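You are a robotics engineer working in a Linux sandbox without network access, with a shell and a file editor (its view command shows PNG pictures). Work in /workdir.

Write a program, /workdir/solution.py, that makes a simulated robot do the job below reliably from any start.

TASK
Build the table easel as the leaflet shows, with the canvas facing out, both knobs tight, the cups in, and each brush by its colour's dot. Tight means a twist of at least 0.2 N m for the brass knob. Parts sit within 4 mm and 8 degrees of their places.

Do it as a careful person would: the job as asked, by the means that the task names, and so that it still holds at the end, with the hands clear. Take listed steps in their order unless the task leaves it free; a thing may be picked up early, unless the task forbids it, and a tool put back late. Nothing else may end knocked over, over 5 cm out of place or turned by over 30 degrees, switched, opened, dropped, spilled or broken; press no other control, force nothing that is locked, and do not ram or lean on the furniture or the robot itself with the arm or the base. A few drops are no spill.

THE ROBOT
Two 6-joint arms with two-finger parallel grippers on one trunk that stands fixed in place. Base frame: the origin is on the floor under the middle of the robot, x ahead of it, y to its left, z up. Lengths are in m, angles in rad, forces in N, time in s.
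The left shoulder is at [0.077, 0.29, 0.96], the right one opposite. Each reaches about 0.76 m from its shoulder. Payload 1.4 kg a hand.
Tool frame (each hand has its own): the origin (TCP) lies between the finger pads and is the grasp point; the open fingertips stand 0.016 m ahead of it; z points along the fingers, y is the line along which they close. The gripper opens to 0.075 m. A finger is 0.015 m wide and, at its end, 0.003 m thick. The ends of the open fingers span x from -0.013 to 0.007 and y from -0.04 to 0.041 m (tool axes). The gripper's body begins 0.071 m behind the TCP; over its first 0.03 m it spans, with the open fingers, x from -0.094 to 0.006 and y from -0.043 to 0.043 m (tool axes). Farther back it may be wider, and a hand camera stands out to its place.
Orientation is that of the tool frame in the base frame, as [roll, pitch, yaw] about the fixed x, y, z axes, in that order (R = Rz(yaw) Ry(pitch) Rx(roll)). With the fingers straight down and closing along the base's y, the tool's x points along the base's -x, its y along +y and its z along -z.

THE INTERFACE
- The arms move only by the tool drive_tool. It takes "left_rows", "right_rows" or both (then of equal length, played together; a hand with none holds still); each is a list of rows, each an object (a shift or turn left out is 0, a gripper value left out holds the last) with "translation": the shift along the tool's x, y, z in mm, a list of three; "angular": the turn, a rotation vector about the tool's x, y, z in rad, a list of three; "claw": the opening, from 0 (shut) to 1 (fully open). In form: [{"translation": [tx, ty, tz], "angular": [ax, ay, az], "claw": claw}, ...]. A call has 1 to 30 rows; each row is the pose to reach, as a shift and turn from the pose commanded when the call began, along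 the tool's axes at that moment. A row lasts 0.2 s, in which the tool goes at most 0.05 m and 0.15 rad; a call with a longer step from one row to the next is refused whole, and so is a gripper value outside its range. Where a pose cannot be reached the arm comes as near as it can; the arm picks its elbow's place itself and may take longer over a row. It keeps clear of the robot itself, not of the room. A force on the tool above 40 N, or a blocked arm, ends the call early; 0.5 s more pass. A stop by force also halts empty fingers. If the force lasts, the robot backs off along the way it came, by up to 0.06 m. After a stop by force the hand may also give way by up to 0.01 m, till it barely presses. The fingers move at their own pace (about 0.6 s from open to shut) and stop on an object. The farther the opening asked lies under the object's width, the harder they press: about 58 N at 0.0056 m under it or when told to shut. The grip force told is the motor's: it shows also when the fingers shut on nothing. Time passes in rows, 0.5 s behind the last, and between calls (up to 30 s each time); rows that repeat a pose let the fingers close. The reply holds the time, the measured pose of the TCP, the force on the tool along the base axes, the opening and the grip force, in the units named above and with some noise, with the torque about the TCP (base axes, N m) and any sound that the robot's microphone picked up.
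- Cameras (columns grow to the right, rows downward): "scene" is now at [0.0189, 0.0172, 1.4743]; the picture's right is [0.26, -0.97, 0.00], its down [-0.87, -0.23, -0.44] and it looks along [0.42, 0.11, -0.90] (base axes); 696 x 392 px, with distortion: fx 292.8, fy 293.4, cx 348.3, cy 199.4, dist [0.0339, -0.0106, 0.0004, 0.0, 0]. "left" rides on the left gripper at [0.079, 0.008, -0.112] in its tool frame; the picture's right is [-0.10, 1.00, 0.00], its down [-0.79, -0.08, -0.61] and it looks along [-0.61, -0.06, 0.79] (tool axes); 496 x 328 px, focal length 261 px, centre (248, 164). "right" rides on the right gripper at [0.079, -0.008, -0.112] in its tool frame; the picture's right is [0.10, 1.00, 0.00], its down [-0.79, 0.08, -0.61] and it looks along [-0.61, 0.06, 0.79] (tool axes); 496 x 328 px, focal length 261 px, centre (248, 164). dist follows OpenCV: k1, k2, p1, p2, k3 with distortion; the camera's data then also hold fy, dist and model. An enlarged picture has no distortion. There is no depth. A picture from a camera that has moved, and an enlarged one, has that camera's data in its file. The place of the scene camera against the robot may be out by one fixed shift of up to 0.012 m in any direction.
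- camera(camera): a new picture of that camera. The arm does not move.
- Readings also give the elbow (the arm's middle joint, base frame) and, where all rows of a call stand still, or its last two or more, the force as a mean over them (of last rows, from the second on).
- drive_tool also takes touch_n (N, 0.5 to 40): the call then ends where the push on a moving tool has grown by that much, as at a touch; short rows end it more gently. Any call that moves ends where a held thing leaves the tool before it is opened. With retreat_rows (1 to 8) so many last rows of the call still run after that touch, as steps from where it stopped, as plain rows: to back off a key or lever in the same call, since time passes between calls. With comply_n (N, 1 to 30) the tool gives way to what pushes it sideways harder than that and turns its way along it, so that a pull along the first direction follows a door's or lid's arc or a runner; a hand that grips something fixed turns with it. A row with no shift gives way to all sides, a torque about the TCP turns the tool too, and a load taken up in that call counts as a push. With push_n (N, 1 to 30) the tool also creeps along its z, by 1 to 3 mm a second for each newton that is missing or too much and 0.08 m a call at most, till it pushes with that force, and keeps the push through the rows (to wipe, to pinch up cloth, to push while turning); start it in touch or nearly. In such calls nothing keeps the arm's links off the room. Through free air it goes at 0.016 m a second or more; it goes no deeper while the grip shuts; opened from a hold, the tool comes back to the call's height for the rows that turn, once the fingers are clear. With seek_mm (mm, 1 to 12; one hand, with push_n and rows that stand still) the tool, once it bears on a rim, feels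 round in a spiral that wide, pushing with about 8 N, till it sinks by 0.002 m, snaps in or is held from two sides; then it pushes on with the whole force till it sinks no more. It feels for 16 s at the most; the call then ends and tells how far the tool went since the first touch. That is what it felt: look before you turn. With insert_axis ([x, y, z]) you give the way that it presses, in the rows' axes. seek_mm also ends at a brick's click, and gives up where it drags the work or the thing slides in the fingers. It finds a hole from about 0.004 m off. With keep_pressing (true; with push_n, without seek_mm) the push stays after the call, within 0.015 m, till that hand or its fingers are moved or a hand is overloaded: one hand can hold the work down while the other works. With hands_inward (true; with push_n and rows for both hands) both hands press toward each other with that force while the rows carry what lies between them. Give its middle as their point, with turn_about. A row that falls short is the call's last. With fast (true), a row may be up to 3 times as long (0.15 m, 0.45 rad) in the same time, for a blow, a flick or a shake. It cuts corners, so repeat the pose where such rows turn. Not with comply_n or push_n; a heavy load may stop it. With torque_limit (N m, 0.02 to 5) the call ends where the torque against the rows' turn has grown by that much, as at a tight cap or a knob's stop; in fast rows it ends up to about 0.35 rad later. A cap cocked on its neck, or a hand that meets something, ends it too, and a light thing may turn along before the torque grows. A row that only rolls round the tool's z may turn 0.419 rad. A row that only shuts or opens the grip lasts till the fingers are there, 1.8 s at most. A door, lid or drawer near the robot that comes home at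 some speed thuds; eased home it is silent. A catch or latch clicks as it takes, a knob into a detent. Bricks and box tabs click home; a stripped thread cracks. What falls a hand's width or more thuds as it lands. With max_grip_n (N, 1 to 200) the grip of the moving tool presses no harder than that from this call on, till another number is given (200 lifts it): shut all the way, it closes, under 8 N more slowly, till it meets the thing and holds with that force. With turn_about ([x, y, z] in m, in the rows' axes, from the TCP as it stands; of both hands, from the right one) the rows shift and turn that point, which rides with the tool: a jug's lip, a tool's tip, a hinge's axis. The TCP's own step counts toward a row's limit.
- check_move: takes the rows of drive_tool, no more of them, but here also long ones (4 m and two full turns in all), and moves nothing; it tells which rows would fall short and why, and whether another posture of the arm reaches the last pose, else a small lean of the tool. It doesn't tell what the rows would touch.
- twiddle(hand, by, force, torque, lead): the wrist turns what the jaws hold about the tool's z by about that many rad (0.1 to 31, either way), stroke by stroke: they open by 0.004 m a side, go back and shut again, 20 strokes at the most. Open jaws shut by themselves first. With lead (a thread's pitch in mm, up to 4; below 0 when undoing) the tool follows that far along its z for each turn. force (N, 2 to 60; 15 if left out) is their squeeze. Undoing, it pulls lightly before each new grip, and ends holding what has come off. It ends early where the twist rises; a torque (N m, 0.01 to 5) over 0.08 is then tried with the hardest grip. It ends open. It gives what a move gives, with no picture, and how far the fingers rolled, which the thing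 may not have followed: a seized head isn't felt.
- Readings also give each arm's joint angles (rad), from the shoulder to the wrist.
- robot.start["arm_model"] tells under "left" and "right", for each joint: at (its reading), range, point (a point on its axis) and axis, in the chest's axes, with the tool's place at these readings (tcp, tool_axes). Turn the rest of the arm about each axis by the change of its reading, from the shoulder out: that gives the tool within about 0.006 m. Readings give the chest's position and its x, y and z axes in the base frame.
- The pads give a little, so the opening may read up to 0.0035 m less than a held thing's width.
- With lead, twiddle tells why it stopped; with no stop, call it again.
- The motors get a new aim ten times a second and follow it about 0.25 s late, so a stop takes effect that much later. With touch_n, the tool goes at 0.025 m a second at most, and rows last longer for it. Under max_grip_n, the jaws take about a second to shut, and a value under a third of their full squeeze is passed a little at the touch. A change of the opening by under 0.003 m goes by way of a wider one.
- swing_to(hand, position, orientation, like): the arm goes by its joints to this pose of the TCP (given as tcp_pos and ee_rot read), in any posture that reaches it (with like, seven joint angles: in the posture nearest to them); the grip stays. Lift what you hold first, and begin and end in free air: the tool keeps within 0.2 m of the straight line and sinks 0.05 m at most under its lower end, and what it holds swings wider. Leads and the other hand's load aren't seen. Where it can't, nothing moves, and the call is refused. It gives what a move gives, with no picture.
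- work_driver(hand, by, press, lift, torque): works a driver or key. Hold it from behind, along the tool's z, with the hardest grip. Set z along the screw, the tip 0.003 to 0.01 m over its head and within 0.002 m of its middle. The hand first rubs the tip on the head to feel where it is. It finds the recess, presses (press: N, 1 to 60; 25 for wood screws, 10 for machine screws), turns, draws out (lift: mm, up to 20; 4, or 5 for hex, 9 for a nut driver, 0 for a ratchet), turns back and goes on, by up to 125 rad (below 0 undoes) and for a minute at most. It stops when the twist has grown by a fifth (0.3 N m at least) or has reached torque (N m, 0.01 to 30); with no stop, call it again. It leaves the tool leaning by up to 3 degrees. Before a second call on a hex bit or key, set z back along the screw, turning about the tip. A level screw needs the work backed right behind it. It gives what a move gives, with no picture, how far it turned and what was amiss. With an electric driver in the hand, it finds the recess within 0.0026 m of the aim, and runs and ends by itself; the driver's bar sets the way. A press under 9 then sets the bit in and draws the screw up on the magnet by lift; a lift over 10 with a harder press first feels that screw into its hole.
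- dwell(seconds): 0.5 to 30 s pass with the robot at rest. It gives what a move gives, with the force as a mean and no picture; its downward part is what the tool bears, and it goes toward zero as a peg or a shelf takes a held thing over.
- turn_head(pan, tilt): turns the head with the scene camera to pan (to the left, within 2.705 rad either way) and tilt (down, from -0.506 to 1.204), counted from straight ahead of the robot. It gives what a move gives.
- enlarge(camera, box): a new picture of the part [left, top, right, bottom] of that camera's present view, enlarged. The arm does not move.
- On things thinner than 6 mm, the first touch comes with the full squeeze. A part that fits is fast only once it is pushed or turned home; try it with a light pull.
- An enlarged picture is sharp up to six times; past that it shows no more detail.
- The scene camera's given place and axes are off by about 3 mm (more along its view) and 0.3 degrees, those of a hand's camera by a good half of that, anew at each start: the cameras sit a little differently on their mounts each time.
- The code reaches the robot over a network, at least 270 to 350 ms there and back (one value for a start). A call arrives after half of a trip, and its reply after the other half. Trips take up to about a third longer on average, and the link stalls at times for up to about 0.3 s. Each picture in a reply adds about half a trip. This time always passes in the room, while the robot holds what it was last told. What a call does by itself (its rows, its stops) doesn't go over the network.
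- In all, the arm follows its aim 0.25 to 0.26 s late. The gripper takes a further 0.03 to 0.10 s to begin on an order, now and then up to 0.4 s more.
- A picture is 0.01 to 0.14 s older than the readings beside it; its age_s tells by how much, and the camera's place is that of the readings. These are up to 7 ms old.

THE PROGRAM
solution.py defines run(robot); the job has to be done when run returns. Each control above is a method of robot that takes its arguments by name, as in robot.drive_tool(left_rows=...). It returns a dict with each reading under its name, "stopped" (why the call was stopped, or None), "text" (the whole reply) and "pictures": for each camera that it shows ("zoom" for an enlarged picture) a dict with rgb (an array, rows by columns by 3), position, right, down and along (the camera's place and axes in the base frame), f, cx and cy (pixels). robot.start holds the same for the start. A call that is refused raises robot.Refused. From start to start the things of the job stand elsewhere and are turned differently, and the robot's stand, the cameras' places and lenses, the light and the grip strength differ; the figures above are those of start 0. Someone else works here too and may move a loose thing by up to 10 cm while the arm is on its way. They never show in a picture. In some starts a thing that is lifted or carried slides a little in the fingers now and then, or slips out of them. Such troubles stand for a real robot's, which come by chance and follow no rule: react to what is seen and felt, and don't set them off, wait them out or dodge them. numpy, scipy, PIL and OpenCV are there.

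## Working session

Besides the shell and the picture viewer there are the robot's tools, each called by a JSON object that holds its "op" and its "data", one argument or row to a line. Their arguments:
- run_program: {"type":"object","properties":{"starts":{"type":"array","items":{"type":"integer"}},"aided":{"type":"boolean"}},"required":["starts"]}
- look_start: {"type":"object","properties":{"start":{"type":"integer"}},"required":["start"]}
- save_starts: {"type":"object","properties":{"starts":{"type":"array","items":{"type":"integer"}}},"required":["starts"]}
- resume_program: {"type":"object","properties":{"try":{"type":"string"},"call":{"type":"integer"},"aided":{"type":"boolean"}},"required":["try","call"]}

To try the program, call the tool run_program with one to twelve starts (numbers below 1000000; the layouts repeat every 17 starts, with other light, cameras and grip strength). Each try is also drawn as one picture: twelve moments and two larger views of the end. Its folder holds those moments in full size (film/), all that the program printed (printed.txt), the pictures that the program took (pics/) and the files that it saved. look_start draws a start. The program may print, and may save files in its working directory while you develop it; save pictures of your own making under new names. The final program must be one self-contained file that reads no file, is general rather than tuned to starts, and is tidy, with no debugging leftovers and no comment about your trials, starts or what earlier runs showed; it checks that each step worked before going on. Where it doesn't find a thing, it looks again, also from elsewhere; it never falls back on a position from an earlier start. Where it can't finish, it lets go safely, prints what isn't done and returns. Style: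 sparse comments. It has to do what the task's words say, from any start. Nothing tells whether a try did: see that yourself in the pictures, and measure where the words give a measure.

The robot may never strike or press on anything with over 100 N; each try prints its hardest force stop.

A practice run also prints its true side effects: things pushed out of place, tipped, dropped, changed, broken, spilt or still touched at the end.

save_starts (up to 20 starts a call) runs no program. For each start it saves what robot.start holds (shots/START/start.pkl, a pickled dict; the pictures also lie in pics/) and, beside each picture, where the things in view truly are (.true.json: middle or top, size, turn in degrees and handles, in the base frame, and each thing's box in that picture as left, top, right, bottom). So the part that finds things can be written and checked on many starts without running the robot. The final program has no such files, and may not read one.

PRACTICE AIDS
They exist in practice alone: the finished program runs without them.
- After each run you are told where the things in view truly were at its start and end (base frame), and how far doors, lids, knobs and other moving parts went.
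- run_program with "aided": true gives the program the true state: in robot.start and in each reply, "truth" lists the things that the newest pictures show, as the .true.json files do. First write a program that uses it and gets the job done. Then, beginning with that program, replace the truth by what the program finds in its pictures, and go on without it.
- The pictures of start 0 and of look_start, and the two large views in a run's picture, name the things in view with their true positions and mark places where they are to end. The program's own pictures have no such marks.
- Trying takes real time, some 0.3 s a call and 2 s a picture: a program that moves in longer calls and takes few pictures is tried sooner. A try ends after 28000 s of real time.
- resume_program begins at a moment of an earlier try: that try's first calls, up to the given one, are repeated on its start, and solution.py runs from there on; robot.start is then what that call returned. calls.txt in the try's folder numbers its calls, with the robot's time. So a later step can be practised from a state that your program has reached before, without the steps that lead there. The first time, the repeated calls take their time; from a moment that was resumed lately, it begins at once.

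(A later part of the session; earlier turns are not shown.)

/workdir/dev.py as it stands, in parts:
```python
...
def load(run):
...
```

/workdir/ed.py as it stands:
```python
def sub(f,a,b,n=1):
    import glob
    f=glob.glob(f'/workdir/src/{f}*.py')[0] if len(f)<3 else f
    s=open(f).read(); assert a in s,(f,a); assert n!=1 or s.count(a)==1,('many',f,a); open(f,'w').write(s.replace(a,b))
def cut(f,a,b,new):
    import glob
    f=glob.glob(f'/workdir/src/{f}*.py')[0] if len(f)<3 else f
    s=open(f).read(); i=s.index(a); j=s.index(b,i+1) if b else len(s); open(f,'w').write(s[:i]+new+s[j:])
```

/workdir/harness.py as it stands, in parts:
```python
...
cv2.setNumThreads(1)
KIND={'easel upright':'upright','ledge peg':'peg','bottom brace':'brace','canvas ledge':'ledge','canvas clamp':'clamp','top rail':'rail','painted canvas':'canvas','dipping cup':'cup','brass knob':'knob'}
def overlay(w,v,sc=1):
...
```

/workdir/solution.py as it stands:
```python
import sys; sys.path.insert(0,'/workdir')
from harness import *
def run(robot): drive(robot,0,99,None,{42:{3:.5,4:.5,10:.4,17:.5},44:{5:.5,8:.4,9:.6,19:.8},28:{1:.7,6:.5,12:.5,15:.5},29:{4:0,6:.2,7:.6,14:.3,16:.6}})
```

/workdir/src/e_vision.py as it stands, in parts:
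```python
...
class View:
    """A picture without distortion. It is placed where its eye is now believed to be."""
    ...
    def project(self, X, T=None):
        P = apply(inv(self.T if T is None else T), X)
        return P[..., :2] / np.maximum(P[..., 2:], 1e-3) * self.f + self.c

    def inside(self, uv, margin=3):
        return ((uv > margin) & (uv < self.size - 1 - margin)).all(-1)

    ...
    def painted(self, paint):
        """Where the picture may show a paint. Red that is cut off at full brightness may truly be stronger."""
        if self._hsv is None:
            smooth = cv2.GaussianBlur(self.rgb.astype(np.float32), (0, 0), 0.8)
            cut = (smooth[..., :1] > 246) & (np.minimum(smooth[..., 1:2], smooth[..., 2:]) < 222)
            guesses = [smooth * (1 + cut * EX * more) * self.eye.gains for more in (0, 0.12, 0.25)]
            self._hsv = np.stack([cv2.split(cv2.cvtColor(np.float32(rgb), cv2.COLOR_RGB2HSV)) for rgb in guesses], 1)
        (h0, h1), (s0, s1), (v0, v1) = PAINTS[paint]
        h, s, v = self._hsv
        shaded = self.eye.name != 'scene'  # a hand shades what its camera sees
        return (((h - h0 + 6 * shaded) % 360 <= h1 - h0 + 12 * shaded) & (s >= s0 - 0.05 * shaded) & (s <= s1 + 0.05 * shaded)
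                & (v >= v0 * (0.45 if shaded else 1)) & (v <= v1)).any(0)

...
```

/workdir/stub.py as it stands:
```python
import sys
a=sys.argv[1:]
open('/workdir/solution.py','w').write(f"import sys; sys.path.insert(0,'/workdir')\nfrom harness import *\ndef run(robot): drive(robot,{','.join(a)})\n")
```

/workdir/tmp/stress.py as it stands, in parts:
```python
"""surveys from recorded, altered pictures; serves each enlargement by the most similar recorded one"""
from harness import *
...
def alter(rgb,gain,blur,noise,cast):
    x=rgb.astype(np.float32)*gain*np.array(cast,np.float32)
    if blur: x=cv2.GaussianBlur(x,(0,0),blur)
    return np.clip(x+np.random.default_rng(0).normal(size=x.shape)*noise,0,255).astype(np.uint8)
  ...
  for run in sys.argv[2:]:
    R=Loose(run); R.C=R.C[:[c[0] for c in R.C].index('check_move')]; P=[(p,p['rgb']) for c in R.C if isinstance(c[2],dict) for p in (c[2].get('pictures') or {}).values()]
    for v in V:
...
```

```bash
cd /workdir && cat src/d_models.py; sed -n 1,110p src/c_shape.py
```

```text
from c_shape import *  #dev


# ---------------------------------------------------------------- the kit and the robot
# The easel's frame: origin on the mat between the mortises, x to the back, y to the left.
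# Every part is drawn as it sits in the finished easel; the peg points along its own z.

POSTS = (70, -70)
BASE_TOP = 27.8
CUP_HOLES = [(-92.7, y) for y in (30, -30)]
BRUSH_HOLES = [(-92.7, y) for y in (118, 80, -80, -118)]
DOT_X = -107.4
PEG_HOLE, SHOULDER, RAIL_TOP, THREAD, STUD_TIP = 53, 205, 214.8, 5.8, 228
MORTISE_DEPTH, WELL_DEPTH, LEDGE_AT = 22.8, 19.8, 60
MAT_THICK, REST_HEIGHT = 8.7, 10
TIGHT = 0.27  # N m, with a margin over the 0.2 asked for
BRUSH_COLOURS = ('red', 'yellow', 'green', 'blue')
ROUND = ('cup', 'knob', 'peg', *BRUSH_COLOURS)
BARS = ('brace', 'ledge', 'clamp', 'rail')
WEIGHTS = {'upright': 0.4, 'brace': 0.4, 'ledge': 0.7, 'clamp': 0.6, 'rail': 0.3, 'canvas': 0.6, 'knob': 0.4, 'cup': 0.3}


def base_shape():
    s = Shape().box((-114.7, -70.7), span(270), (0, BASE_TOP), 'wood').box((25.3, 50.1), span(102), (0, 19.3))
    for y in POSTS:
        s.box((-70.7, 54.8), span(38, y), (0, BASE_TOP), 'wood').slot(0, y, BASE_TOP, 14.2, 20.3)
    for x, y in CUP_HOLES:
        s.ring((x, y, BASE_TOP), 15.5)
    for x, y in BRUSH_HOLES:
        s.ring((x, y, BASE_TOP), 7.4).ring((DOT_X, y, BASE_TOP + 0.3), 4.4)
    return s.done()


def fence_shape():
    s = Shape()
    for k in (-1, 1):
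        s.box((-123.3, -115.9), span(29.6, 70 * k), (0, 11.4)).box((-109.5, -75), span(7.6, 139.6 * k), (0, 11.4))
    return s.done()


def rests_shape():
    s = Shape()
    for x, y in itertools.product((-70, 10), (190, 260, 330, 390)):
        s.box(span(7.8, x), span(27.8, y), (0, REST_HEIGHT))
    return s.done()


def bar_shape(xs, length, paint, lip=None):
    s = Shape().box(xs, span(length), (0, 11.8), paint)
    if lip:
        s.box((xs[0], xs[0] + 5), span(length), lip, paint)
    for y in POSTS:
        s.slot(0, y, 11.8, 15.7, 21.7).slot(0, y, 0, 15.7, 21.7, -1)
    return s.done()


def rail_shape():
    s = Shape().box(span(27.7), span(179.7), (0, 9.8), 'walnut')
    for y in POSTS:
        s.ring((0, y, 9.8), 8.5).ring((0, y, 9.8), 5.6)
    return s.done()


def upright_shape():
    levels = ((5.3, 8.3, 0), (6.9, 9.9, 3), (6.9, 9.9, 195), (3.2, 6.2, SHOULDER))
    s = Shape(crisp=0.3).hull([(i * x, j * y, z) for x, y, z in levels for i in (-1, 1) for j in (-1, 1)], 'wood')
    s.lathe([(2.9, SHOULDER), (2.9, 223), (0.7, STUD_TIP)], rims=())
    return s.ring((-7, 0, PEG_HOLE), 3.1, -EX).ring((7, 0, PEG_HOLE), 3.1, EX).done()


def peg_shape():
    head = [p for z in (-19.4, 0) for p in circle(8, 0.5) * 7 / math.cos(math.pi / 8) + EZ * z]
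    s = Shape().hull(head).lathe([(2.9, 0), (2.9, 25), (1.5, 28)], 'walnut', rims=())
    for n, z in itertools.product(circle(8), (-15, -10, -5)):
        s.spot((7 * n + EZ * z) * MM, n, 'walnut')
    return s.done()


def cup_shape():
    s = Vessel(12).lathe([(14.2, 0), (15, 2), (15, 40)], 'white').ring((0, 0, 40), 11.8).ring((0, 0, 5), 11.8)
    for p in circle(16):
        s.spot((13.4 * p + EZ * 40) * MM, EZ, 'white')
    return s.done()


def knob_shape():
    s = Shape().lathe([(12.9, 5), (12.9, 13), (12, 14)], rims=(0, 2)).lathe([(8, 0), (8, 5)], rims=(0,))
    for p in circle(16):
        s.spot((8 * p + EZ * 14) * MM, EZ, 'brass')
        s.spot((10.5 * p + EZ * 5) * MM, -EZ, 'brass')
        s.spot((12.9 * p + EZ * 9) * MM, p, 'brass')
    return s.ring((0, 0, 14), 3.2).ring((0, 0, 0), 3.2, -EZ).done()


def brush_shape(colour):
    s = Shape().lathe([(5.5, 0), (6.9, 3), (6.9, 66)], colour, rims=(0,))
    return s.lathe([(7.2, 66), (7.2, 88)], rims=(0,)).lathe([(7.55, 88), (7.55, 106)]).done()


def canvas_shape():
    s = Shape().box(span(12.9), span(159.2), (0, 99.5))
    for y, z in itertools.product((-10, 0, 10), (20, 35, 50, 65, 80)):
        s.spot(np.array([-6.45, y, z]) * MM, -EX, 'pink')
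        s.spot(np.array([6.45, y, z]) * MM, EX, 'white')
    for y in range(-70, 71, 20):
        s.spot(np.array([0, y, 99.5]) * MM, EZ, 'white')
    return s.done()


SHAPES = {
    'base': base_shape(), 'upright': upright_shape(), 'peg': peg_shape(), 'cup': cup_shape(), 'knob': knob_shape(),
    'canvas': canvas_shape(), 'rail': rail_shape(), 'brace': bar_shape(span(31.8), 189.6, 'wood'),
    'ledge': bar_shape((-27.8, 15.8), 209.6, 'teal', (11.8, 23.6)),
    'clamp': bar_shape((-30, 15.8), 183.8, 'pink', (-6.8, 0)),
    **{colour: brush_shape(colour) for colour in BRUSH_COLOURS}}
MAT = Shape(60).box((-179.8, 119.3), span(838.8), (-MAT_THICK, 0)).done()
PROPS = [fence_shape(), rests_shape()]
RACKS = [Shape().box((-19.7, 89.8), span(39.8, -190), (0, 19.6)).done(),
         Shape().box((-9.9, 20.1), (-409.6, -235), (0, 17.7)).done(),
         Shape().box((64.5, 72.2), span(69.6, -325), (0, 14.4)).box((87.8, 95.5), span(69.6, -325), (0, 14.4)).done()]
TABLE = Shape(2000).block((-260, 600), (-700, 1200), (-60, -MAT_THICK)).done()
LEAFLET = Shape(100).block((135, 250), (-60, 520), (0, 240)).done()
TRUNK = (Shape(100).block((-100, 163), span(880), (600, 858)).rod((-30, 0, 858), (-30, 0, 1550), 70)
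         .rod((65, 300, 858), (65, 300, 1000), 55).rod((65, -300, 858), (65, -300, 1000), 55).done())


def finger_shape(side):
    s = Shape(5)
    levels = [(16, -5.5, 5.5, 0, 2), (-12, -30.5, 6, 0, 7.5), (-57, -70, 6, 2.5, 28)]
    for pair in zip(levels, levels[1:]):
        s.hull([(x, side * y, z) for z, *xs, y0, y1 in pair for x in xs for y in (y0, y1)])
    s.solid([(x, side * y, z) for x, z in ((-45, -30), (-94, -52), (-94, -70), (-45, -70)) for y in (2, 21)])
    return s.block((-45, 6) if side < 0 else (-94, -45), (side * 2, side * 36), (-72, -57)).block((-94, 6), (2 * side, 28 * side), (-70, -57)).done()


def camera_shape(side):
    lean = rot(EZ * 0.1 * side) @ rot(EY * -0.66)
    s = Shape(6).rod((-20, 2 * side, -120), (85, 8 * side, -122), 5, 4)
    s.solid(np.array(list(itertools.product((-12, 12), repeat=3))) @ lean.T + (87, 8.7 * side, -122))
    return s.done()


OPENING = 0.075
FINGERS = {side: finger_shape(side) for side in (-1, 1)}
CAMERAS = {side: camera_shape(side) for side in (-1, 1)}
PALM = (Shape(12).block((-94, 6), span(86), (-91, -60)).block((-93, -70), span(26), (-110, -90))
        .rod((-44, 0, -90), (-44, 0, -190), 28.5).done())
WRIST = (Shape(12).rod((28, 0, -74), (92, 0, -74), 31).block((-15, 45), span(76), (-45, 20))
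         .block((28, 72), span(60), (-74, -20)).done())
FOREARM = (Shape(30).block((0, 245), span(56), span(56, 58)).block((-30, 90), span(90), (-30, 85))
           .rod((245, -35, 60), (245, 35, 60), 31).done())
from b_kin import *  #dev


# ---------------------------------------------------------------- shapes (given in mm, kept in m)

class Shape:
    """Convex solids, for sight lines and clearance, with the edges and colours that a camera sees."""

    def __init__(self, grain=8, crisp=1.0):
        self.solids, self.corners, self.skin, self.edges, self.spots, self.paints = [], [], [], [], [], []
        self.grain, self.crisp = grain * MM, crisp  # crisp: how surely an edge between two faces in sight shows

    def solid(self, points):
        points = np.array(points, float) * MM
        hull = ConvexHull(points)
        self.solids.append(np.unique(hull.equations.round(7), axis=0))
        self.corners.append(points[hull.vertices])
        for i, j, a, b in creases(hull):
            self.skin.append(np.linspace(a, b, int(norm(b - a) / self.grain) + 2))
        return hull

    def block(self, xs, ys, zs):
        self.solid(list(itertools.product(xs, ys, zs)))
        return self

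    def rod(self, a, b, radius, sides=8):
        ring = circle(sides, 0.5) @ swing(EZ, unit(np.subtract(b, a))).T * radius / math.cos(math.pi / sides)
        self.solid(np.vstack([ring + a, ring + b]))
        return self

    def spot(self, point, normal, paint):
        self.spots.append([*point, *normal])
        self.paints.append(paint)

    def hull(self, points, paint=None):
        hull = self.solid(points)
        normals = hull.equations[:, :3]
        for i, j, a, b in creases(hull):
            self.edges.append([*a, *b, *normals[i], *normals[j], normals[i] @ normals[j] < 0.6, len(self.solids) - 1])
        for face, n in zip(hull.simplices, normals):
            a, b, c = hull.points[face]
            if paint and norm(np.cross(b - a, c - a)) > 4e-4:
                for w in ((1, 1, 1), (4, 1, 1), (1, 4, 1), (1, 1, 4)):
                    self.spot(np.dot(w, [a, b, c]) / sum(w), n, paint)
        return self

    def box(self, xs, ys, zs, paint=None):
        return self.hull(list(itertools.product(xs, ys, zs)), paint)

    def outline(self, points, normal):
        points = np.array(points, float) * MM
        for a, b in zip(points, np.roll(points, -1, axis=0)):
            self.edges.append([*a, *b, *normal, *normal, True, -1])
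        return self

    def slot(self, x, y, z, dx, dy, up=1):
        signs = ((-1, -1), (1, -1), (1, 1), (-1, 1))
        return self.outline([(x + i * dx / 2, y + j * dy / 2, z) for i, j in signs], EZ * up)

    def ring(self, centre, radius, normal=EZ):
        return self.outline(np.array(centre) + radius * 1.003 * circle(32) @ swing(EZ, normal).T, normal)

    def lathe(self, profile, paint=None, rims=None):
        """A convex body of revolution about z, from (radius, z) pairs; rims lists the sharp ones."""
        self.solid([p for r, z in profile for p in circle(10) * r * 0.99 + EZ * z])
        spokes, mids = circle(40), circle(40, 0.5)
        slopes = [(0, -1)] + [unit([z1 - z0, r0 - r1]) for (r0, z0), (r1, z1) in zip(profile, profile[1:])] + [(0, 1)]
        normals = [mids * s[0] + EZ * s[1] for s in slopes]
        rings = [(spokes * r * 1.001 + EZ * z) * MM for r, z in profile]
        for k, ring in enumerate(rings):
            sharp = k in rims if rims is not None else np.dot(slopes[k], slopes[k + 1]) < 0.8
            for i in range(40):
                self.edges.append([*ring[i], *ring[(i + 1) % 40], *normals[k][i], *normals[k + 1][i], sharp, -1])
            for i in range(40 if k else 0):
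                self.edges.append([*rings[k - 1][i], *ring[i], *normals[k][i - 1], *normals[k][i], False, -1])
                if paint and i % 3 == 0 and profile[k][1] - profile[k - 1][1] > 5:
                    for s in (0.25, 0.5, 0.75):
                        self.spot(s * ring[i] + (1 - s) * rings[k - 1][i], normals[k][i], paint)
        return self

    def done(self):
        self.edges = np.array(self.edges, float).reshape(-1, 14)
        self.spots, self.paints = np.array(self.spots, float).reshape(-1, 6), np.array(self.paints)
        self.points = np.vstack(self.corners)
        self.skin = np.unique(np.vstack(self.skin).round(5), axis=0)
        self.low, self.high = self.points.min(0), self.points.max(0)
        self.middle = (self.low + self.high) / 2
        self.radius = np.linalg.norm(self.points - self.middle, axis=1).max()
        self.planes = np.vstack(self.solids)
        self.firsts = np.cumsum([0] + [len(s) for s in self.solids[:-1]])
        return self

    def outside(self, X, axes=3):
        d = np.abs(X - self.middle[:axes]) - (self.high - self.middle)[:axes]
        return np.maximum(np.maximum(d[..., 0], d[..., 1]), d[..., -1])

    def depths(self, X):
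        """For each point and solid, about how far the point is outside it."""
        return np.maximum.reduceat(X @ self.planes[:, :3].T + self.planes[:, 3], self.firsts, axis=1)

    def hides(self, eye, X, grow):
        ray = X - eye
        s = np.clip(ray @ (self.middle - eye) / np.maximum((ray * ray).sum(1), 1e-12), 0, 1)
        near = np.linalg.norm(eye + ray * s[:, None] - self.middle, axis=1) < self.radius + max(grow, 0)
        hidden = np.zeros(len(X), bool)
        if near.any():
            start = self.planes[:, :3] @ eye + self.planes[:, 3] - grow
            rate = ray[near] @ self.planes[:, :3].T
            rate[np.abs(rate) < 1e-12] = 1e-12
            t = -start / rate
```

```bash
cd /workdir && cat > tmp/cups.py <<'E'
from stress import *
ims=[]
for run in sys.argv[1:]:
    C=load(run); C=C[:[c[0] for c in C].index('check_move')]
    row=[]
    for t in [t for t in C[5][2]['truth'] if t['name']=='dipping cup']:
        best=None
        for c in C:
            if c[0]=='enlarge':
                p=c[2]['pictures']['zoom']
                class E: gains=np.ones(3); name='scene'
                v=View(p,E); E.camera=v.told; uv=v.project(np.array(t['centre']))
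                if v.inside(uv,70) and (best is None or v.f>best[0].f): best=v,uv
        v,uv=best; u,w=uv.astype(int); im=v.rgb[w-70:w+70,u-70:u+70]; row+= [im,alter(im,1.1,0.5,3,(1.03,1,.95))]
    ims.append(np.vstack((row+[0*row[0]]*4)[:4]))
cv2.imwrite('tmp/cups.png',np.hstack(ims)[:,:,::-1])
E
./py tmp/cups.py 24_44 24_42 24_28 23_21 23_33 22_30 21_19
```

```text
(no output)
```

View /workdir/tmp/cups.png

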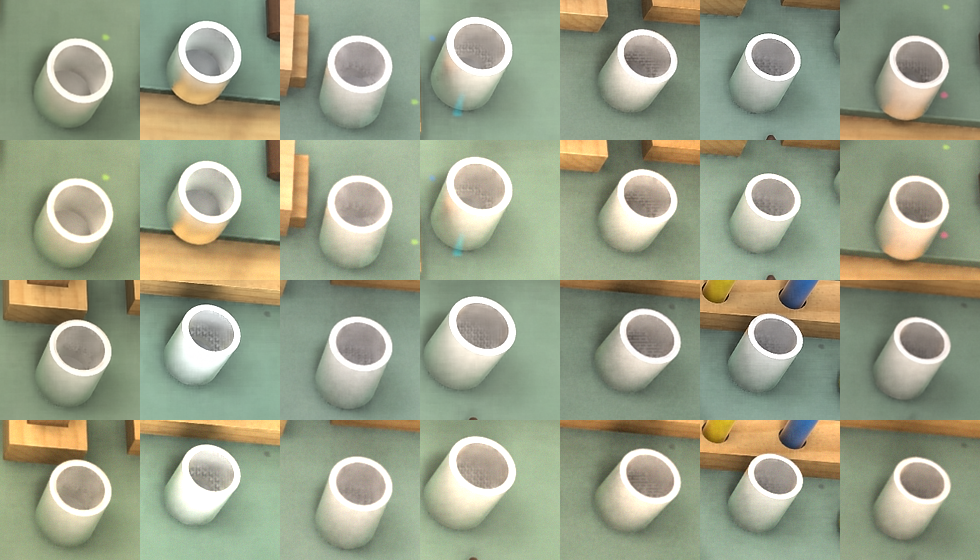

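```bash
cd /workdir && cat > tmp/e1.py <<'E'
from ed import *
sub('e','''        """Where the picture may show a paint. Red that is cut off at full brightness may truly be stronger."""''','''        """Where the picture may show a paint. What is cut off at full brightness may truly be redder, or white."""''')
sub('e','''            self._hsv = np.stack(''','''            guesses.append(np.minimum(guesses[0], 255 * self.eye.gains.min()))
            self._hsv = np.stack(''')
E
./py tmp/e1.py
(./py tmp/stress.py "[(1.1,0.5,3,(1.03,1,.95)),(1.2,0.7,3,(1.05,1,.93)),(1.15,0.3,3,(.95,1,1.06))]" 22_30 24_28 24_44 > tmp/st1.txt 2>&1 &) ; ./py tmp/stress.py "[(1.1,0.5,3,(1.03,1,.95)),(1.2,0.7,3,(1.05,1,.93)),(1.15,0.3,3,(.95,1,1.06))]" 24_42 23_21 23_33; sleep 20; cat tmp/st1.txt
```

```text
24_42 1.1 0.73  missing [] [] []
24_42 1.2 0.67  missing ['blue'] ['cup:[3.5 -1.9 -4.4] tilt 4/0'] ['UNSURE blue s86:0.57/-0.6 col 0.86']
24_42 1.15 0.7  missing [] [] []
23_21 1.1 0.69  missing [] ['brace:[2.9 1.2 -5.0] tilt 1/0'] []
23_21 1.2 0.63  missing [] ['rail:[-1.4 -2.4 3.8] tilt 0/0'] []
23_21 1.15 0.66  missing [] ['brace:[2.4 0.9 -4.1] tilt 1/0', 'rail:[-1.6 -2.3 3.8] tilt 1/0'] []
23_33 1.1 0.79  missing [] ['ledge:[-1.7 -1.5 4.1] tilt 1/0', 'cup:[2.8 -1.7 -3.7] tilt 3/0'] []
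23_33 1.2 0.73  missing [] ['cup:[3.3 -2.0 -4.6] tilt 3/0'] []
23_33 1.15 0.76  missing [] ['brace:[2.7 1.2 -5.5] tilt 1/0', 'cup:[2.9 -1.8 -3.8] tilt 3/0'] []
22_30 1.1 0.73  missing [] [] []
22_30 1.2 0.67  missing [] [] []
22_30 1.15 0.7  missing [] [] []
24_28 1.1 0.72  missing [] [] []
24_28 1.2 0.66  missing [] [] []
24_28 1.15 0.69  missing [] ['ledge:[-2.2 -1.9 4.1] tilt 1/0', 'knob:[-1.7 2.3 4.4] tilt 6/0'] []
24_44 1.1 0.78  missing [] [] []
24_44 1.2 0.71  missing [] [] ['UNSURE knob s85:0.52/0.7 col 0.97']
24_44 1.15 0.74  missing [] [] []
```

```bash
cd /workdir; (timeout 570 ./py mock.py 8 14 > tmp/m1.txt 2>&1 &); timeout 570 ./py mock.py 12 15 > tmp/m2.txt 2>&1; tail -n 8 tmp/m1.txt tmp/m2.txt | cut -c1-300
```

```text
==> tmp/m1.txt <==
                           ~~~^^^^^^^^^^^^^^^^^^^^^^^^^
  File "/workdir/mock.py", line 77, in dry
    r=Mock(n); j=r.job=MJ(r); j.tr=truth(n); f=io.StringIO(); devlog.HOOK.update(n=lambda:r.n,file=f); j.survey(); out=j.out=[]
                                                                                                       ~~~~~~~~^^
  File "/workdir/src/j_job.py", line 18, in survey
    self.find(thing, views[1::-1] + views[2:] if thing.kind in BARS else views, verify=lambda t: t.kind not in SLOTS)
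    ~~~~~~~~~^^^^^^^^^^^^^^^^^^^^^^^^^^^^^^^^^^^^^^^^^^^^^^^^^^^^^^^^^^^^^^^^^^^^^^^^^^^^^^^^^^^^^^^^^^^^^^^^^^^^^^^^
TypeError: MJ.find() got an unexpected keyword argument 'verify'

==> tmp/m2.txt <==
                           ~~~^^^^^^^^^^^^^^^^^^^^^^^^^
  File "/workdir/mock.py", line 77, in dry
    r=Mock(n); j=r.job=MJ(r); j.tr=truth(n); f=io.StringIO(); devlog.HOOK.update(n=lambda:r.n,file=f); j.survey(); out=j.out=[]
                                                                                                       ~~~~~~~~^^
  File "/workdir/src/j_job.py", line 18, in survey
    self.find(thing, views[1::-1] + views[2:] if thing.kind in BARS else views, verify=lambda t: t.kind not in SLOTS)
    ~~~~~~~~~^^^^^^^^^^^^^^^^^^^^^^^^^^^^^^^^^^^^^^^^^^^^^^^^^^^^^^^^^^^^^^^^^^^^^^^^^^^^^^^^^^^^^^^^^^^^^^^^^^^^^^^^
TypeError: MJ.find() got an unexpected keyword argument 'verify'
```

```bash
cd /workdir && grep -n "def find" mock.py; sed -i -E 's/(def find\(s,[^)]*)\)/\1,**kw)/' mock.py; grep -n "def find" mock.py; (timeout 570 ./py mock.py 8 14 > tmp/m1.txt 2>&1 &); timeout 570 ./py mock.py 12 15 > tmp/m2.txt 2>&1; tail -n 8 tmp/m1.txt tmp/m2.txt | cut -c1-400
```

```text
49:    def find_kit(s,v):
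68:    def find(s,thing,views,hints=()):
49:    def find_kit(s,v):
68:    def find(s,thing,views,hints=(,**kw)):
==> tmp/m1.txt <==
  File "/workdir/mock.py", line 68
    def find(s,thing,views,hints=(,**kw)):
                                  ^
SyntaxError: invalid syntax

==> tmp/m2.txt <==
  File "/workdir/mock.py", line 68
    def find(s,thing,views,hints=(,**kw)):
                                  ^
SyntaxError: invalid syntax
```

```bash
cd /workdir && sed -i 's/hints=(,\*\*kw))/hints=(),verify=None)/' mock.py; (timeout 570 ./py mock.py 8 14 > tmp/m1.txt 2>&1 &); timeout 570 ./py mock.py 12 15 > tmp/m2.txt 2>&1; tail -n 8 tmp/m1.txt tmp/m2.txt | cut -c1-400
```

```text
==> tmp/m1.txt <==
8 [0.42 0.05] upr:r1.4 upr:r1.3 bra:l2.0 peg:r2.6> peg:r2.5 (17s) peg:r2.6> peg:r2.2 (14s) led:l2.1 can:r1.6 cla:l2.4> cla:l1.5 (35s) rai:l0.9 kno:l1.6 turn:l-84..49/45 kno:r1.6 turn:r-35..98/45 cup:r1.0 cup:r1.1 red:r2.0 yel:r1.9 gre:r1.6 blu:r1.5 calls 664 pics 234 t 1150 cpu 96 over [ 37  15  48   0 299 135  88  24 259  87  39  46  21  34 190 116 256 262 171   0]
#149   route 157
#196   route 161
#267   route 206
14 [0.52 0.1 ] upr:l1.5 upr:r1.5 bra:l2.7 peg:r2.5 peg:r2.3 led:l2.8 can:r3.6 cla:l2.8 rai:l1.5 kno:l1.6 turn:l-84..49/45 kno:r1.5 turn:l-84..21/45 cup:l1.2 cup:r1.3 red:r2.2 yel:r2.1 gre:r1.7 blu:r1.7 calls 624 pics 213 t 1105 cpu 136 over [ 24   6  38 381  67  90 172   5  28  44   0 106 170 298 216 201  28]
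#27   route 123

==> tmp/m2.txt <==
12 [0.42 0.  ] upr:r1.3 upr:r1.2 bra:l2.7 peg:r2.6> peg:r2.4 (14s) peg:r2.6> peg:r2.2 (13s) led:l2.2 can:r1.6 cla:l2.5> cla:l1.4 (33s) rai:l0.9 kno:r1.6 turn:l-91..42/45 kno:l1.7 turn:r-42..91/45 cup:r1.1 cup:r1.0 red:r2.0 yel:r1.9 gre:r1.5 blu:r1.5 calls 671 pics 234 t 1173 cpu 94 over [ 34  15  37 144  74 198 130  22 193  85  54  89  32  14 217 133 237 215 221  12]
#151   route 161
#198   route 145
#270   route 195
15 [0.47 0.05] upr:r1.4 upr:r1.3 bra:l2.1 peg:l4.6 peg:r4.3 led:l2.4 can:r1.8 cla:l3.7 rai:l1.1 kno:r1.6 turn:l-84..49/45 kno:r1.6 turn:r-28..98/45 cup:r1.2 cup:r1.1 red:r2.1 yel:r2.0 gre:r1.6 blu:r1.6 calls 624 pics 213 t 1101 cpu 137 over [ 30  21  32  84   0  65 287  38  68  61   0 187   0 276 207 151  64]
#234   route 134
#509   route 129
```

```bash
cd /workdir && python stub.py 0 99 && cat solution.py && rm -rf tmp/src_run25 && cp -r src tmp/src_run25 && df -h /workdir | tail -1
```

```text
import sys; sys.path.insert(0,'/workdir')
from harness import *
def run(robot): drive(robot,0,99)
/dev/vda        252G   17G   65G  21% /
```

{"op": "run_program", "data": {
  "starts": [8,12,14,15],
  "aided": true
}}

```text
start 8: the program ran to its end; ended at 1883 s after 889 calls; force stops 0; side effects: none; picture: runs/029_start8/film.png
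truly, at the start (base frame, m): easel upright middle [0.49, -0.14, 0.863], turned -90.0 degrees; ledge peg middle [0.294, -0.17, 0.756], turned -90.0 degrees; easel upright middle [0.42, -0.14, 0.863], turned -90.0 degrees; ledge peg middle [0.294, -0.23, 0.756], turned -90.0 degrees; bottom brace middle [0.39, 0.24, 0.765], turned 0.0 degrees; canvas ledge middle [0.39, 0.304, 0.771], turned 0.0 degrees; canvas clamp middle [0.39, 0.387, 0.761], turned -180.0 degrees; top rail middle [0.39, 0.44, 0.764], turned 0.0 degrees; painted canvas middle [0.5, -0.275, 0.799], turned -90.0 degrees; dipping cup middle [0.249, -0.127, 0.769], turned 139.0 degrees; dipping cup middle [0.371, -0.225, 0.769], turned -30.0 degrees; red stencil brush middle [0.425, -0.295, 0.802], turned -90.0 degrees; yellow stencil brush middle [0.425, -0.205, 0.802], turned -90.0 degrees; green stencil brush middle [0.425, -0.34, 0.802], turned -90.0 degrees; blue stencil brush middle [0.425, -0.25, 0.802], turned -90.0 degrees; brass knob middle [0.266, -0.316, 0.756], turned 27.0 degrees
truly, at the end (base frame, m): easel upright middle [0.419, -0.02, 0.868], turned -90.0 degrees; ledge peg middle [0.415, -0.02, 0.807], turned -85.0 degrees; easel upright middle [0.42, 0.119, 0.868], turned -90.0 degrees; ledge peg middle [0.416, 0.119, 0.807], turned -92.0 degrees; bottom brace middle [0.42, 0.049, 0.783], turned -90.0 degrees; canvas ledge middle [0.413, 0.049, 0.825], turned -90.0 degrees; canvas clamp middle [0.413, 0.05, 0.929], turned -90.0 degrees; top rail middle [0.42, 0.049, 0.964], turned -90.0 degrees; painted canvas middle [0.405, 0.047, 0.876], turned -90.0 degrees; dipping cup middle [0.327, 0.08, 0.777], turned -175.0 degrees; dipping cup middle [0.327, 0.02, 0.777], turned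 30.0 degrees; red stencil brush middle [0.328, 0.168, 0.81], turned -30.0 degrees; yellow stencil brush middle [0.328, 0.13, 0.81], turned 0.0 degrees; green stencil brush middle [0.327, -0.03, 0.81], turned -59.0 degrees; blue stencil brush middle [0.327, -0.068, 0.81], turned -30.0 degrees; brass knob middle [0.419, -0.02, 0.976], turned 20.0 degrees

start 12: the program ran to its end; ended at 5191 s after 2344 calls; force stops 1, the hardest at 40 N; side effects: none; picture: runs/029_start12/film.png
truly, at the start (base frame, m): easel upright middle [0.49, -0.19, 0.863], turned -90.0 degrees; ledge peg middle [0.294, -0.22, 0.756], turned -90.0 degrees; easel upright middle [0.42, -0.19, 0.863], turned -90.0 degrees; ledge peg middle [0.294, -0.28, 0.756], turned -90.0 degrees; bottom brace middle [0.39, 0.19, 0.765], turned 0.0 degrees; canvas ledge middle [0.39, 0.254, 0.771], turned 0.0 degrees; canvas clamp middle [0.39, 0.337, 0.761], turned -180.0 degrees; top rail middle [0.39, 0.39, 0.764], turned 0.0 degrees; painted canvas middle [0.5, -0.325, 0.799], turned -90.0 degrees; dipping cup middle [0.364, -0.225, 0.769], turned -148.0 degrees; dipping cup middle [0.35, -0.277, 0.769], turned -90.0 degrees; red stencil brush middle [0.425, -0.345, 0.802], turned -90.0 degrees; yellow stencil brush middle [0.425, -0.255, 0.802], turned -90.0 degrees; green stencil brush middle [0.425, -0.39, 0.802], turned -90.0 degrees; blue stencil brush middle [0.425, -0.3, 0.802], turned -90.0 degrees; brass knob middle [0.271, -0.337, 0.756], turned -50.0 degrees
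truly, at the end (base frame, m): easel upright middle [0.414, -0.07, 0.876], turned -91.0 degrees; ledge peg middle [0.295, -0.219, 0.756], turned -90.0 degrees; easel upright middle [0.534, 0.061, 0.756], turned -23.0 degrees; ledge peg middle [0.295, -0.279, 0.756], turned -90.0 degrees; bottom brace middle [0.422, 0.0, 0.791], turned -92.0 degrees; canvas ledge middle [0.39, 0.255, 0.771], turned 0.0 degrees; canvas clamp middle [0.39, 0.337, 0.761], turned 180.0 degrees; top rail middle [0.391, 0.439, 0.745], turned -1.0 degrees; painted canvas middle [0.501, -0.324, 0.799], turned -90.0 degrees; dipping cup middle [0.365, -0.224, 0.769], turned -148.0 degrees; dipping cup middle [0.351, -0.276, 0.769], turned -90.0 degrees; red stencil brush middle [0.426, -0.344, 0.802], turned -90.0 degrees; yellow stencil brush middle [0.426, -0.254, 0.802], turned -90.0 degrees; green stencil brush middle [0.426, -0.389, 0.802], turned -90.0 degrees; blue stencil brush middle [0.426, -0.299, 0.802], turned -90.0 degrees; brass knob middle [0.272, -0.336, 0.756], turned -50.0 degrees
left upright: it did not stay
right upright: it does not lie as it did
right upright: the grasp missed
right upright: it does not lie as it did
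right upright: the grasp missed
right upright: the grasp missed
right upright: the grasp missed
right upright: it does not lie as it did
right upright: no grasp serves
right upright: the grasp missed
right upright: the grasp missed
brace: it does not go in
brace: no free way for the right arm
brace: it does not go in
brace: stopped in row 5 (right hand): the force on the tool passed its limit at 40 N (the readings are from after the stop); the commanded pose is now the measured one
brace: it does not go in
brace: it does not go in
brace: it does not go in
brace: it does not go in
brace: it does not go in
brace: it does not go in
brace: the right arm did not get there
brace: the right arm did not get there

start 14: the program ran to its end; ended at 1817 s after 866 calls; force stops 0; side effects: none; picture: runs/029_start14/film.png
truly, at the start (base frame, m): easel upright middle [0.59, -0.09, 0.863], turned -90.0 degrees; ledge peg middle [0.394, -0.12, 0.756], turned -90.0 degrees; easel upright middle [0.52, -0.09, 0.863], turned -90.0 degrees; ledge peg middle [0.394, -0.18, 0.756], turned -90.0 degrees; bottom brace middle [0.49, 0.29, 0.765], turned 0.0 degrees; canvas ledge middle [0.49, 0.354, 0.771], turned 0.0 degrees; canvas clamp middle [0.49, 0.437, 0.761], turned -180.0 degrees; top rail middle [0.49, 0.49, 0.764], turned 0.0 degrees; painted canvas middle [0.6, -0.225, 0.799], turned -90.0 degrees; dipping cup middle [0.36, -0.07, 0.769], turned 147.0 degrees; dipping cup middle [0.473, -0.167, 0.769], turned -38.0 degrees; red stencil brush middle [0.525, -0.245, 0.802], turned -90.0 degrees; yellow stencil brush middle [0.525, -0.155, 0.802], turned -90.0 degrees; green stencil brush middle [0.525, -0.29, 0.802], turned -90.0 degrees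; blue stencil brush middle [0.525, -0.2, 0.802], turned -90.0 degrees; brass knob middle [0.42, -0.22, 0.756], turned -78.0 degrees
truly, at the end (base frame, m): easel upright middle [0.519, 0.029, 0.868], turned -91.0 degrees; ledge peg middle [0.517, 0.17, 0.807], turned -94.0 degrees; easel upright middle [0.52, 0.17, 0.868], turned -90.0 degrees; ledge peg middle [0.515, 0.029, 0.807], turned -87.0 degrees; bottom brace middle [0.52, 0.099, 0.783], turned -90.0 degrees; canvas ledge middle [0.513, 0.099, 0.825], turned -90.0 degrees; canvas clamp middle [0.513, 0.1, 0.929], turned -90.0 degrees; top rail middle [0.519, 0.1, 0.964], turned -91.0 degrees; painted canvas middle [0.505, 0.097, 0.876], turned -90.0 degrees; dipping cup middle [0.427, 0.13, 0.777], turned -168.0 degrees; dipping cup middle [0.427, 0.07, 0.777], turned -8.0 degrees; red stencil brush middle [0.428, 0.218, 0.81], turned -29.0 degrees; yellow stencil brush middle [0.427, 0.18, 0.81], turned -15.0 degrees; green stencil brush middle [0.426, 0.02, 0.81], turned -60.0 degrees; blue stencil brush middle [0.426, -0.018, 0.81], turned -60.0 degrees; brass knob middle [0.52, 0.17, 0.976], turned -94.0 degrees

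start 15: the program ran to its end; ended at 1917 s after 939 calls; force stops 0; side effects: none; picture: runs/029_start15/film.png
truly, at the start (base frame, m): easel upright middle [0.54, -0.14, 0.863], turned -90.0 degrees; ledge peg middle [0.344, -0.17, 0.756], turned -90.0 degrees; easel upright middle [0.47, -0.14, 0.863], turned -90.0 degrees; ledge peg middle [0.344, -0.23, 0.756], turned -90.0 degrees; bottom brace middle [0.44, 0.24, 0.765], turned 0.0 degrees; canvas ledge middle [0.44, 0.304, 0.771], turned 0.0 degrees; canvas clamp middle [0.44, 0.387, 0.761], turned -180.0 degrees; top rail middle [0.44, 0.44, 0.764], turned 0.0 degrees; painted canvas middle [0.55, -0.275, 0.799], turned -90.0 degrees; dipping cup middle [0.292, -0.119, 0.769], turned -173.0 degrees; dipping cup middle [0.421, -0.213, 0.769], turned -92.0 degrees; red stencil brush middle [0.475, -0.295, 0.802], turned -90.0 degrees; yellow stencil brush middle [0.475, -0.205, 0.802], turned -90.0 degrees; green stencil brush middle [0.475, -0.34, 0.802], turned -90.0 degrees; blue stencil brush middle [0.475, -0.25, 0.802], turned -90.0 degrees; brass knob middle [0.32, -0.294, 0.756], turned 70.0 degrees
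truly, at the end (base frame, m): easel upright middle [0.47, -0.02, 0.868], turned -91.0 degrees; ledge peg middle [0.467, 0.119, 0.807], turned -87.0 degrees; easel upright middle [0.47, 0.119, 0.868], turned -90.0 degrees; ledge peg middle [0.465, -0.021, 0.807], turned -86.0 degrees; bottom brace middle [0.47, 0.049, 0.783], turned -90.0 degrees; canvas ledge middle [0.463, 0.049, 0.825], turned -90.0 degrees; canvas clamp middle [0.463, 0.049, 0.929], turned -90.0 degrees; top rail middle [0.469, 0.049, 0.964], turned -91.0 degrees; painted canvas middle [0.455, 0.05, 0.876], turned -90.0 degrees; dipping cup middle [0.377, 0.079, 0.777], turned -112.0 degrees; dipping cup middle [0.377, 0.02, 0.777], turned -62.0 degrees; red stencil brush middle [0.378, 0.167, 0.81], turned -30.0 degrees; yellow stencil brush middle [0.378, 0.13, 0.81], turned 30.0 degrees; green stencil brush middle [0.377, -0.03, 0.81], turned -60.0 degrees; blue stencil brush middle [0.377, -0.068, 0.81], turned -29.0 degrees; brass knob middle [0.47, 0.119, 0.976], turned 42.0 degrees
right upright: it does not go in
right knob: it does not lie as it did
```

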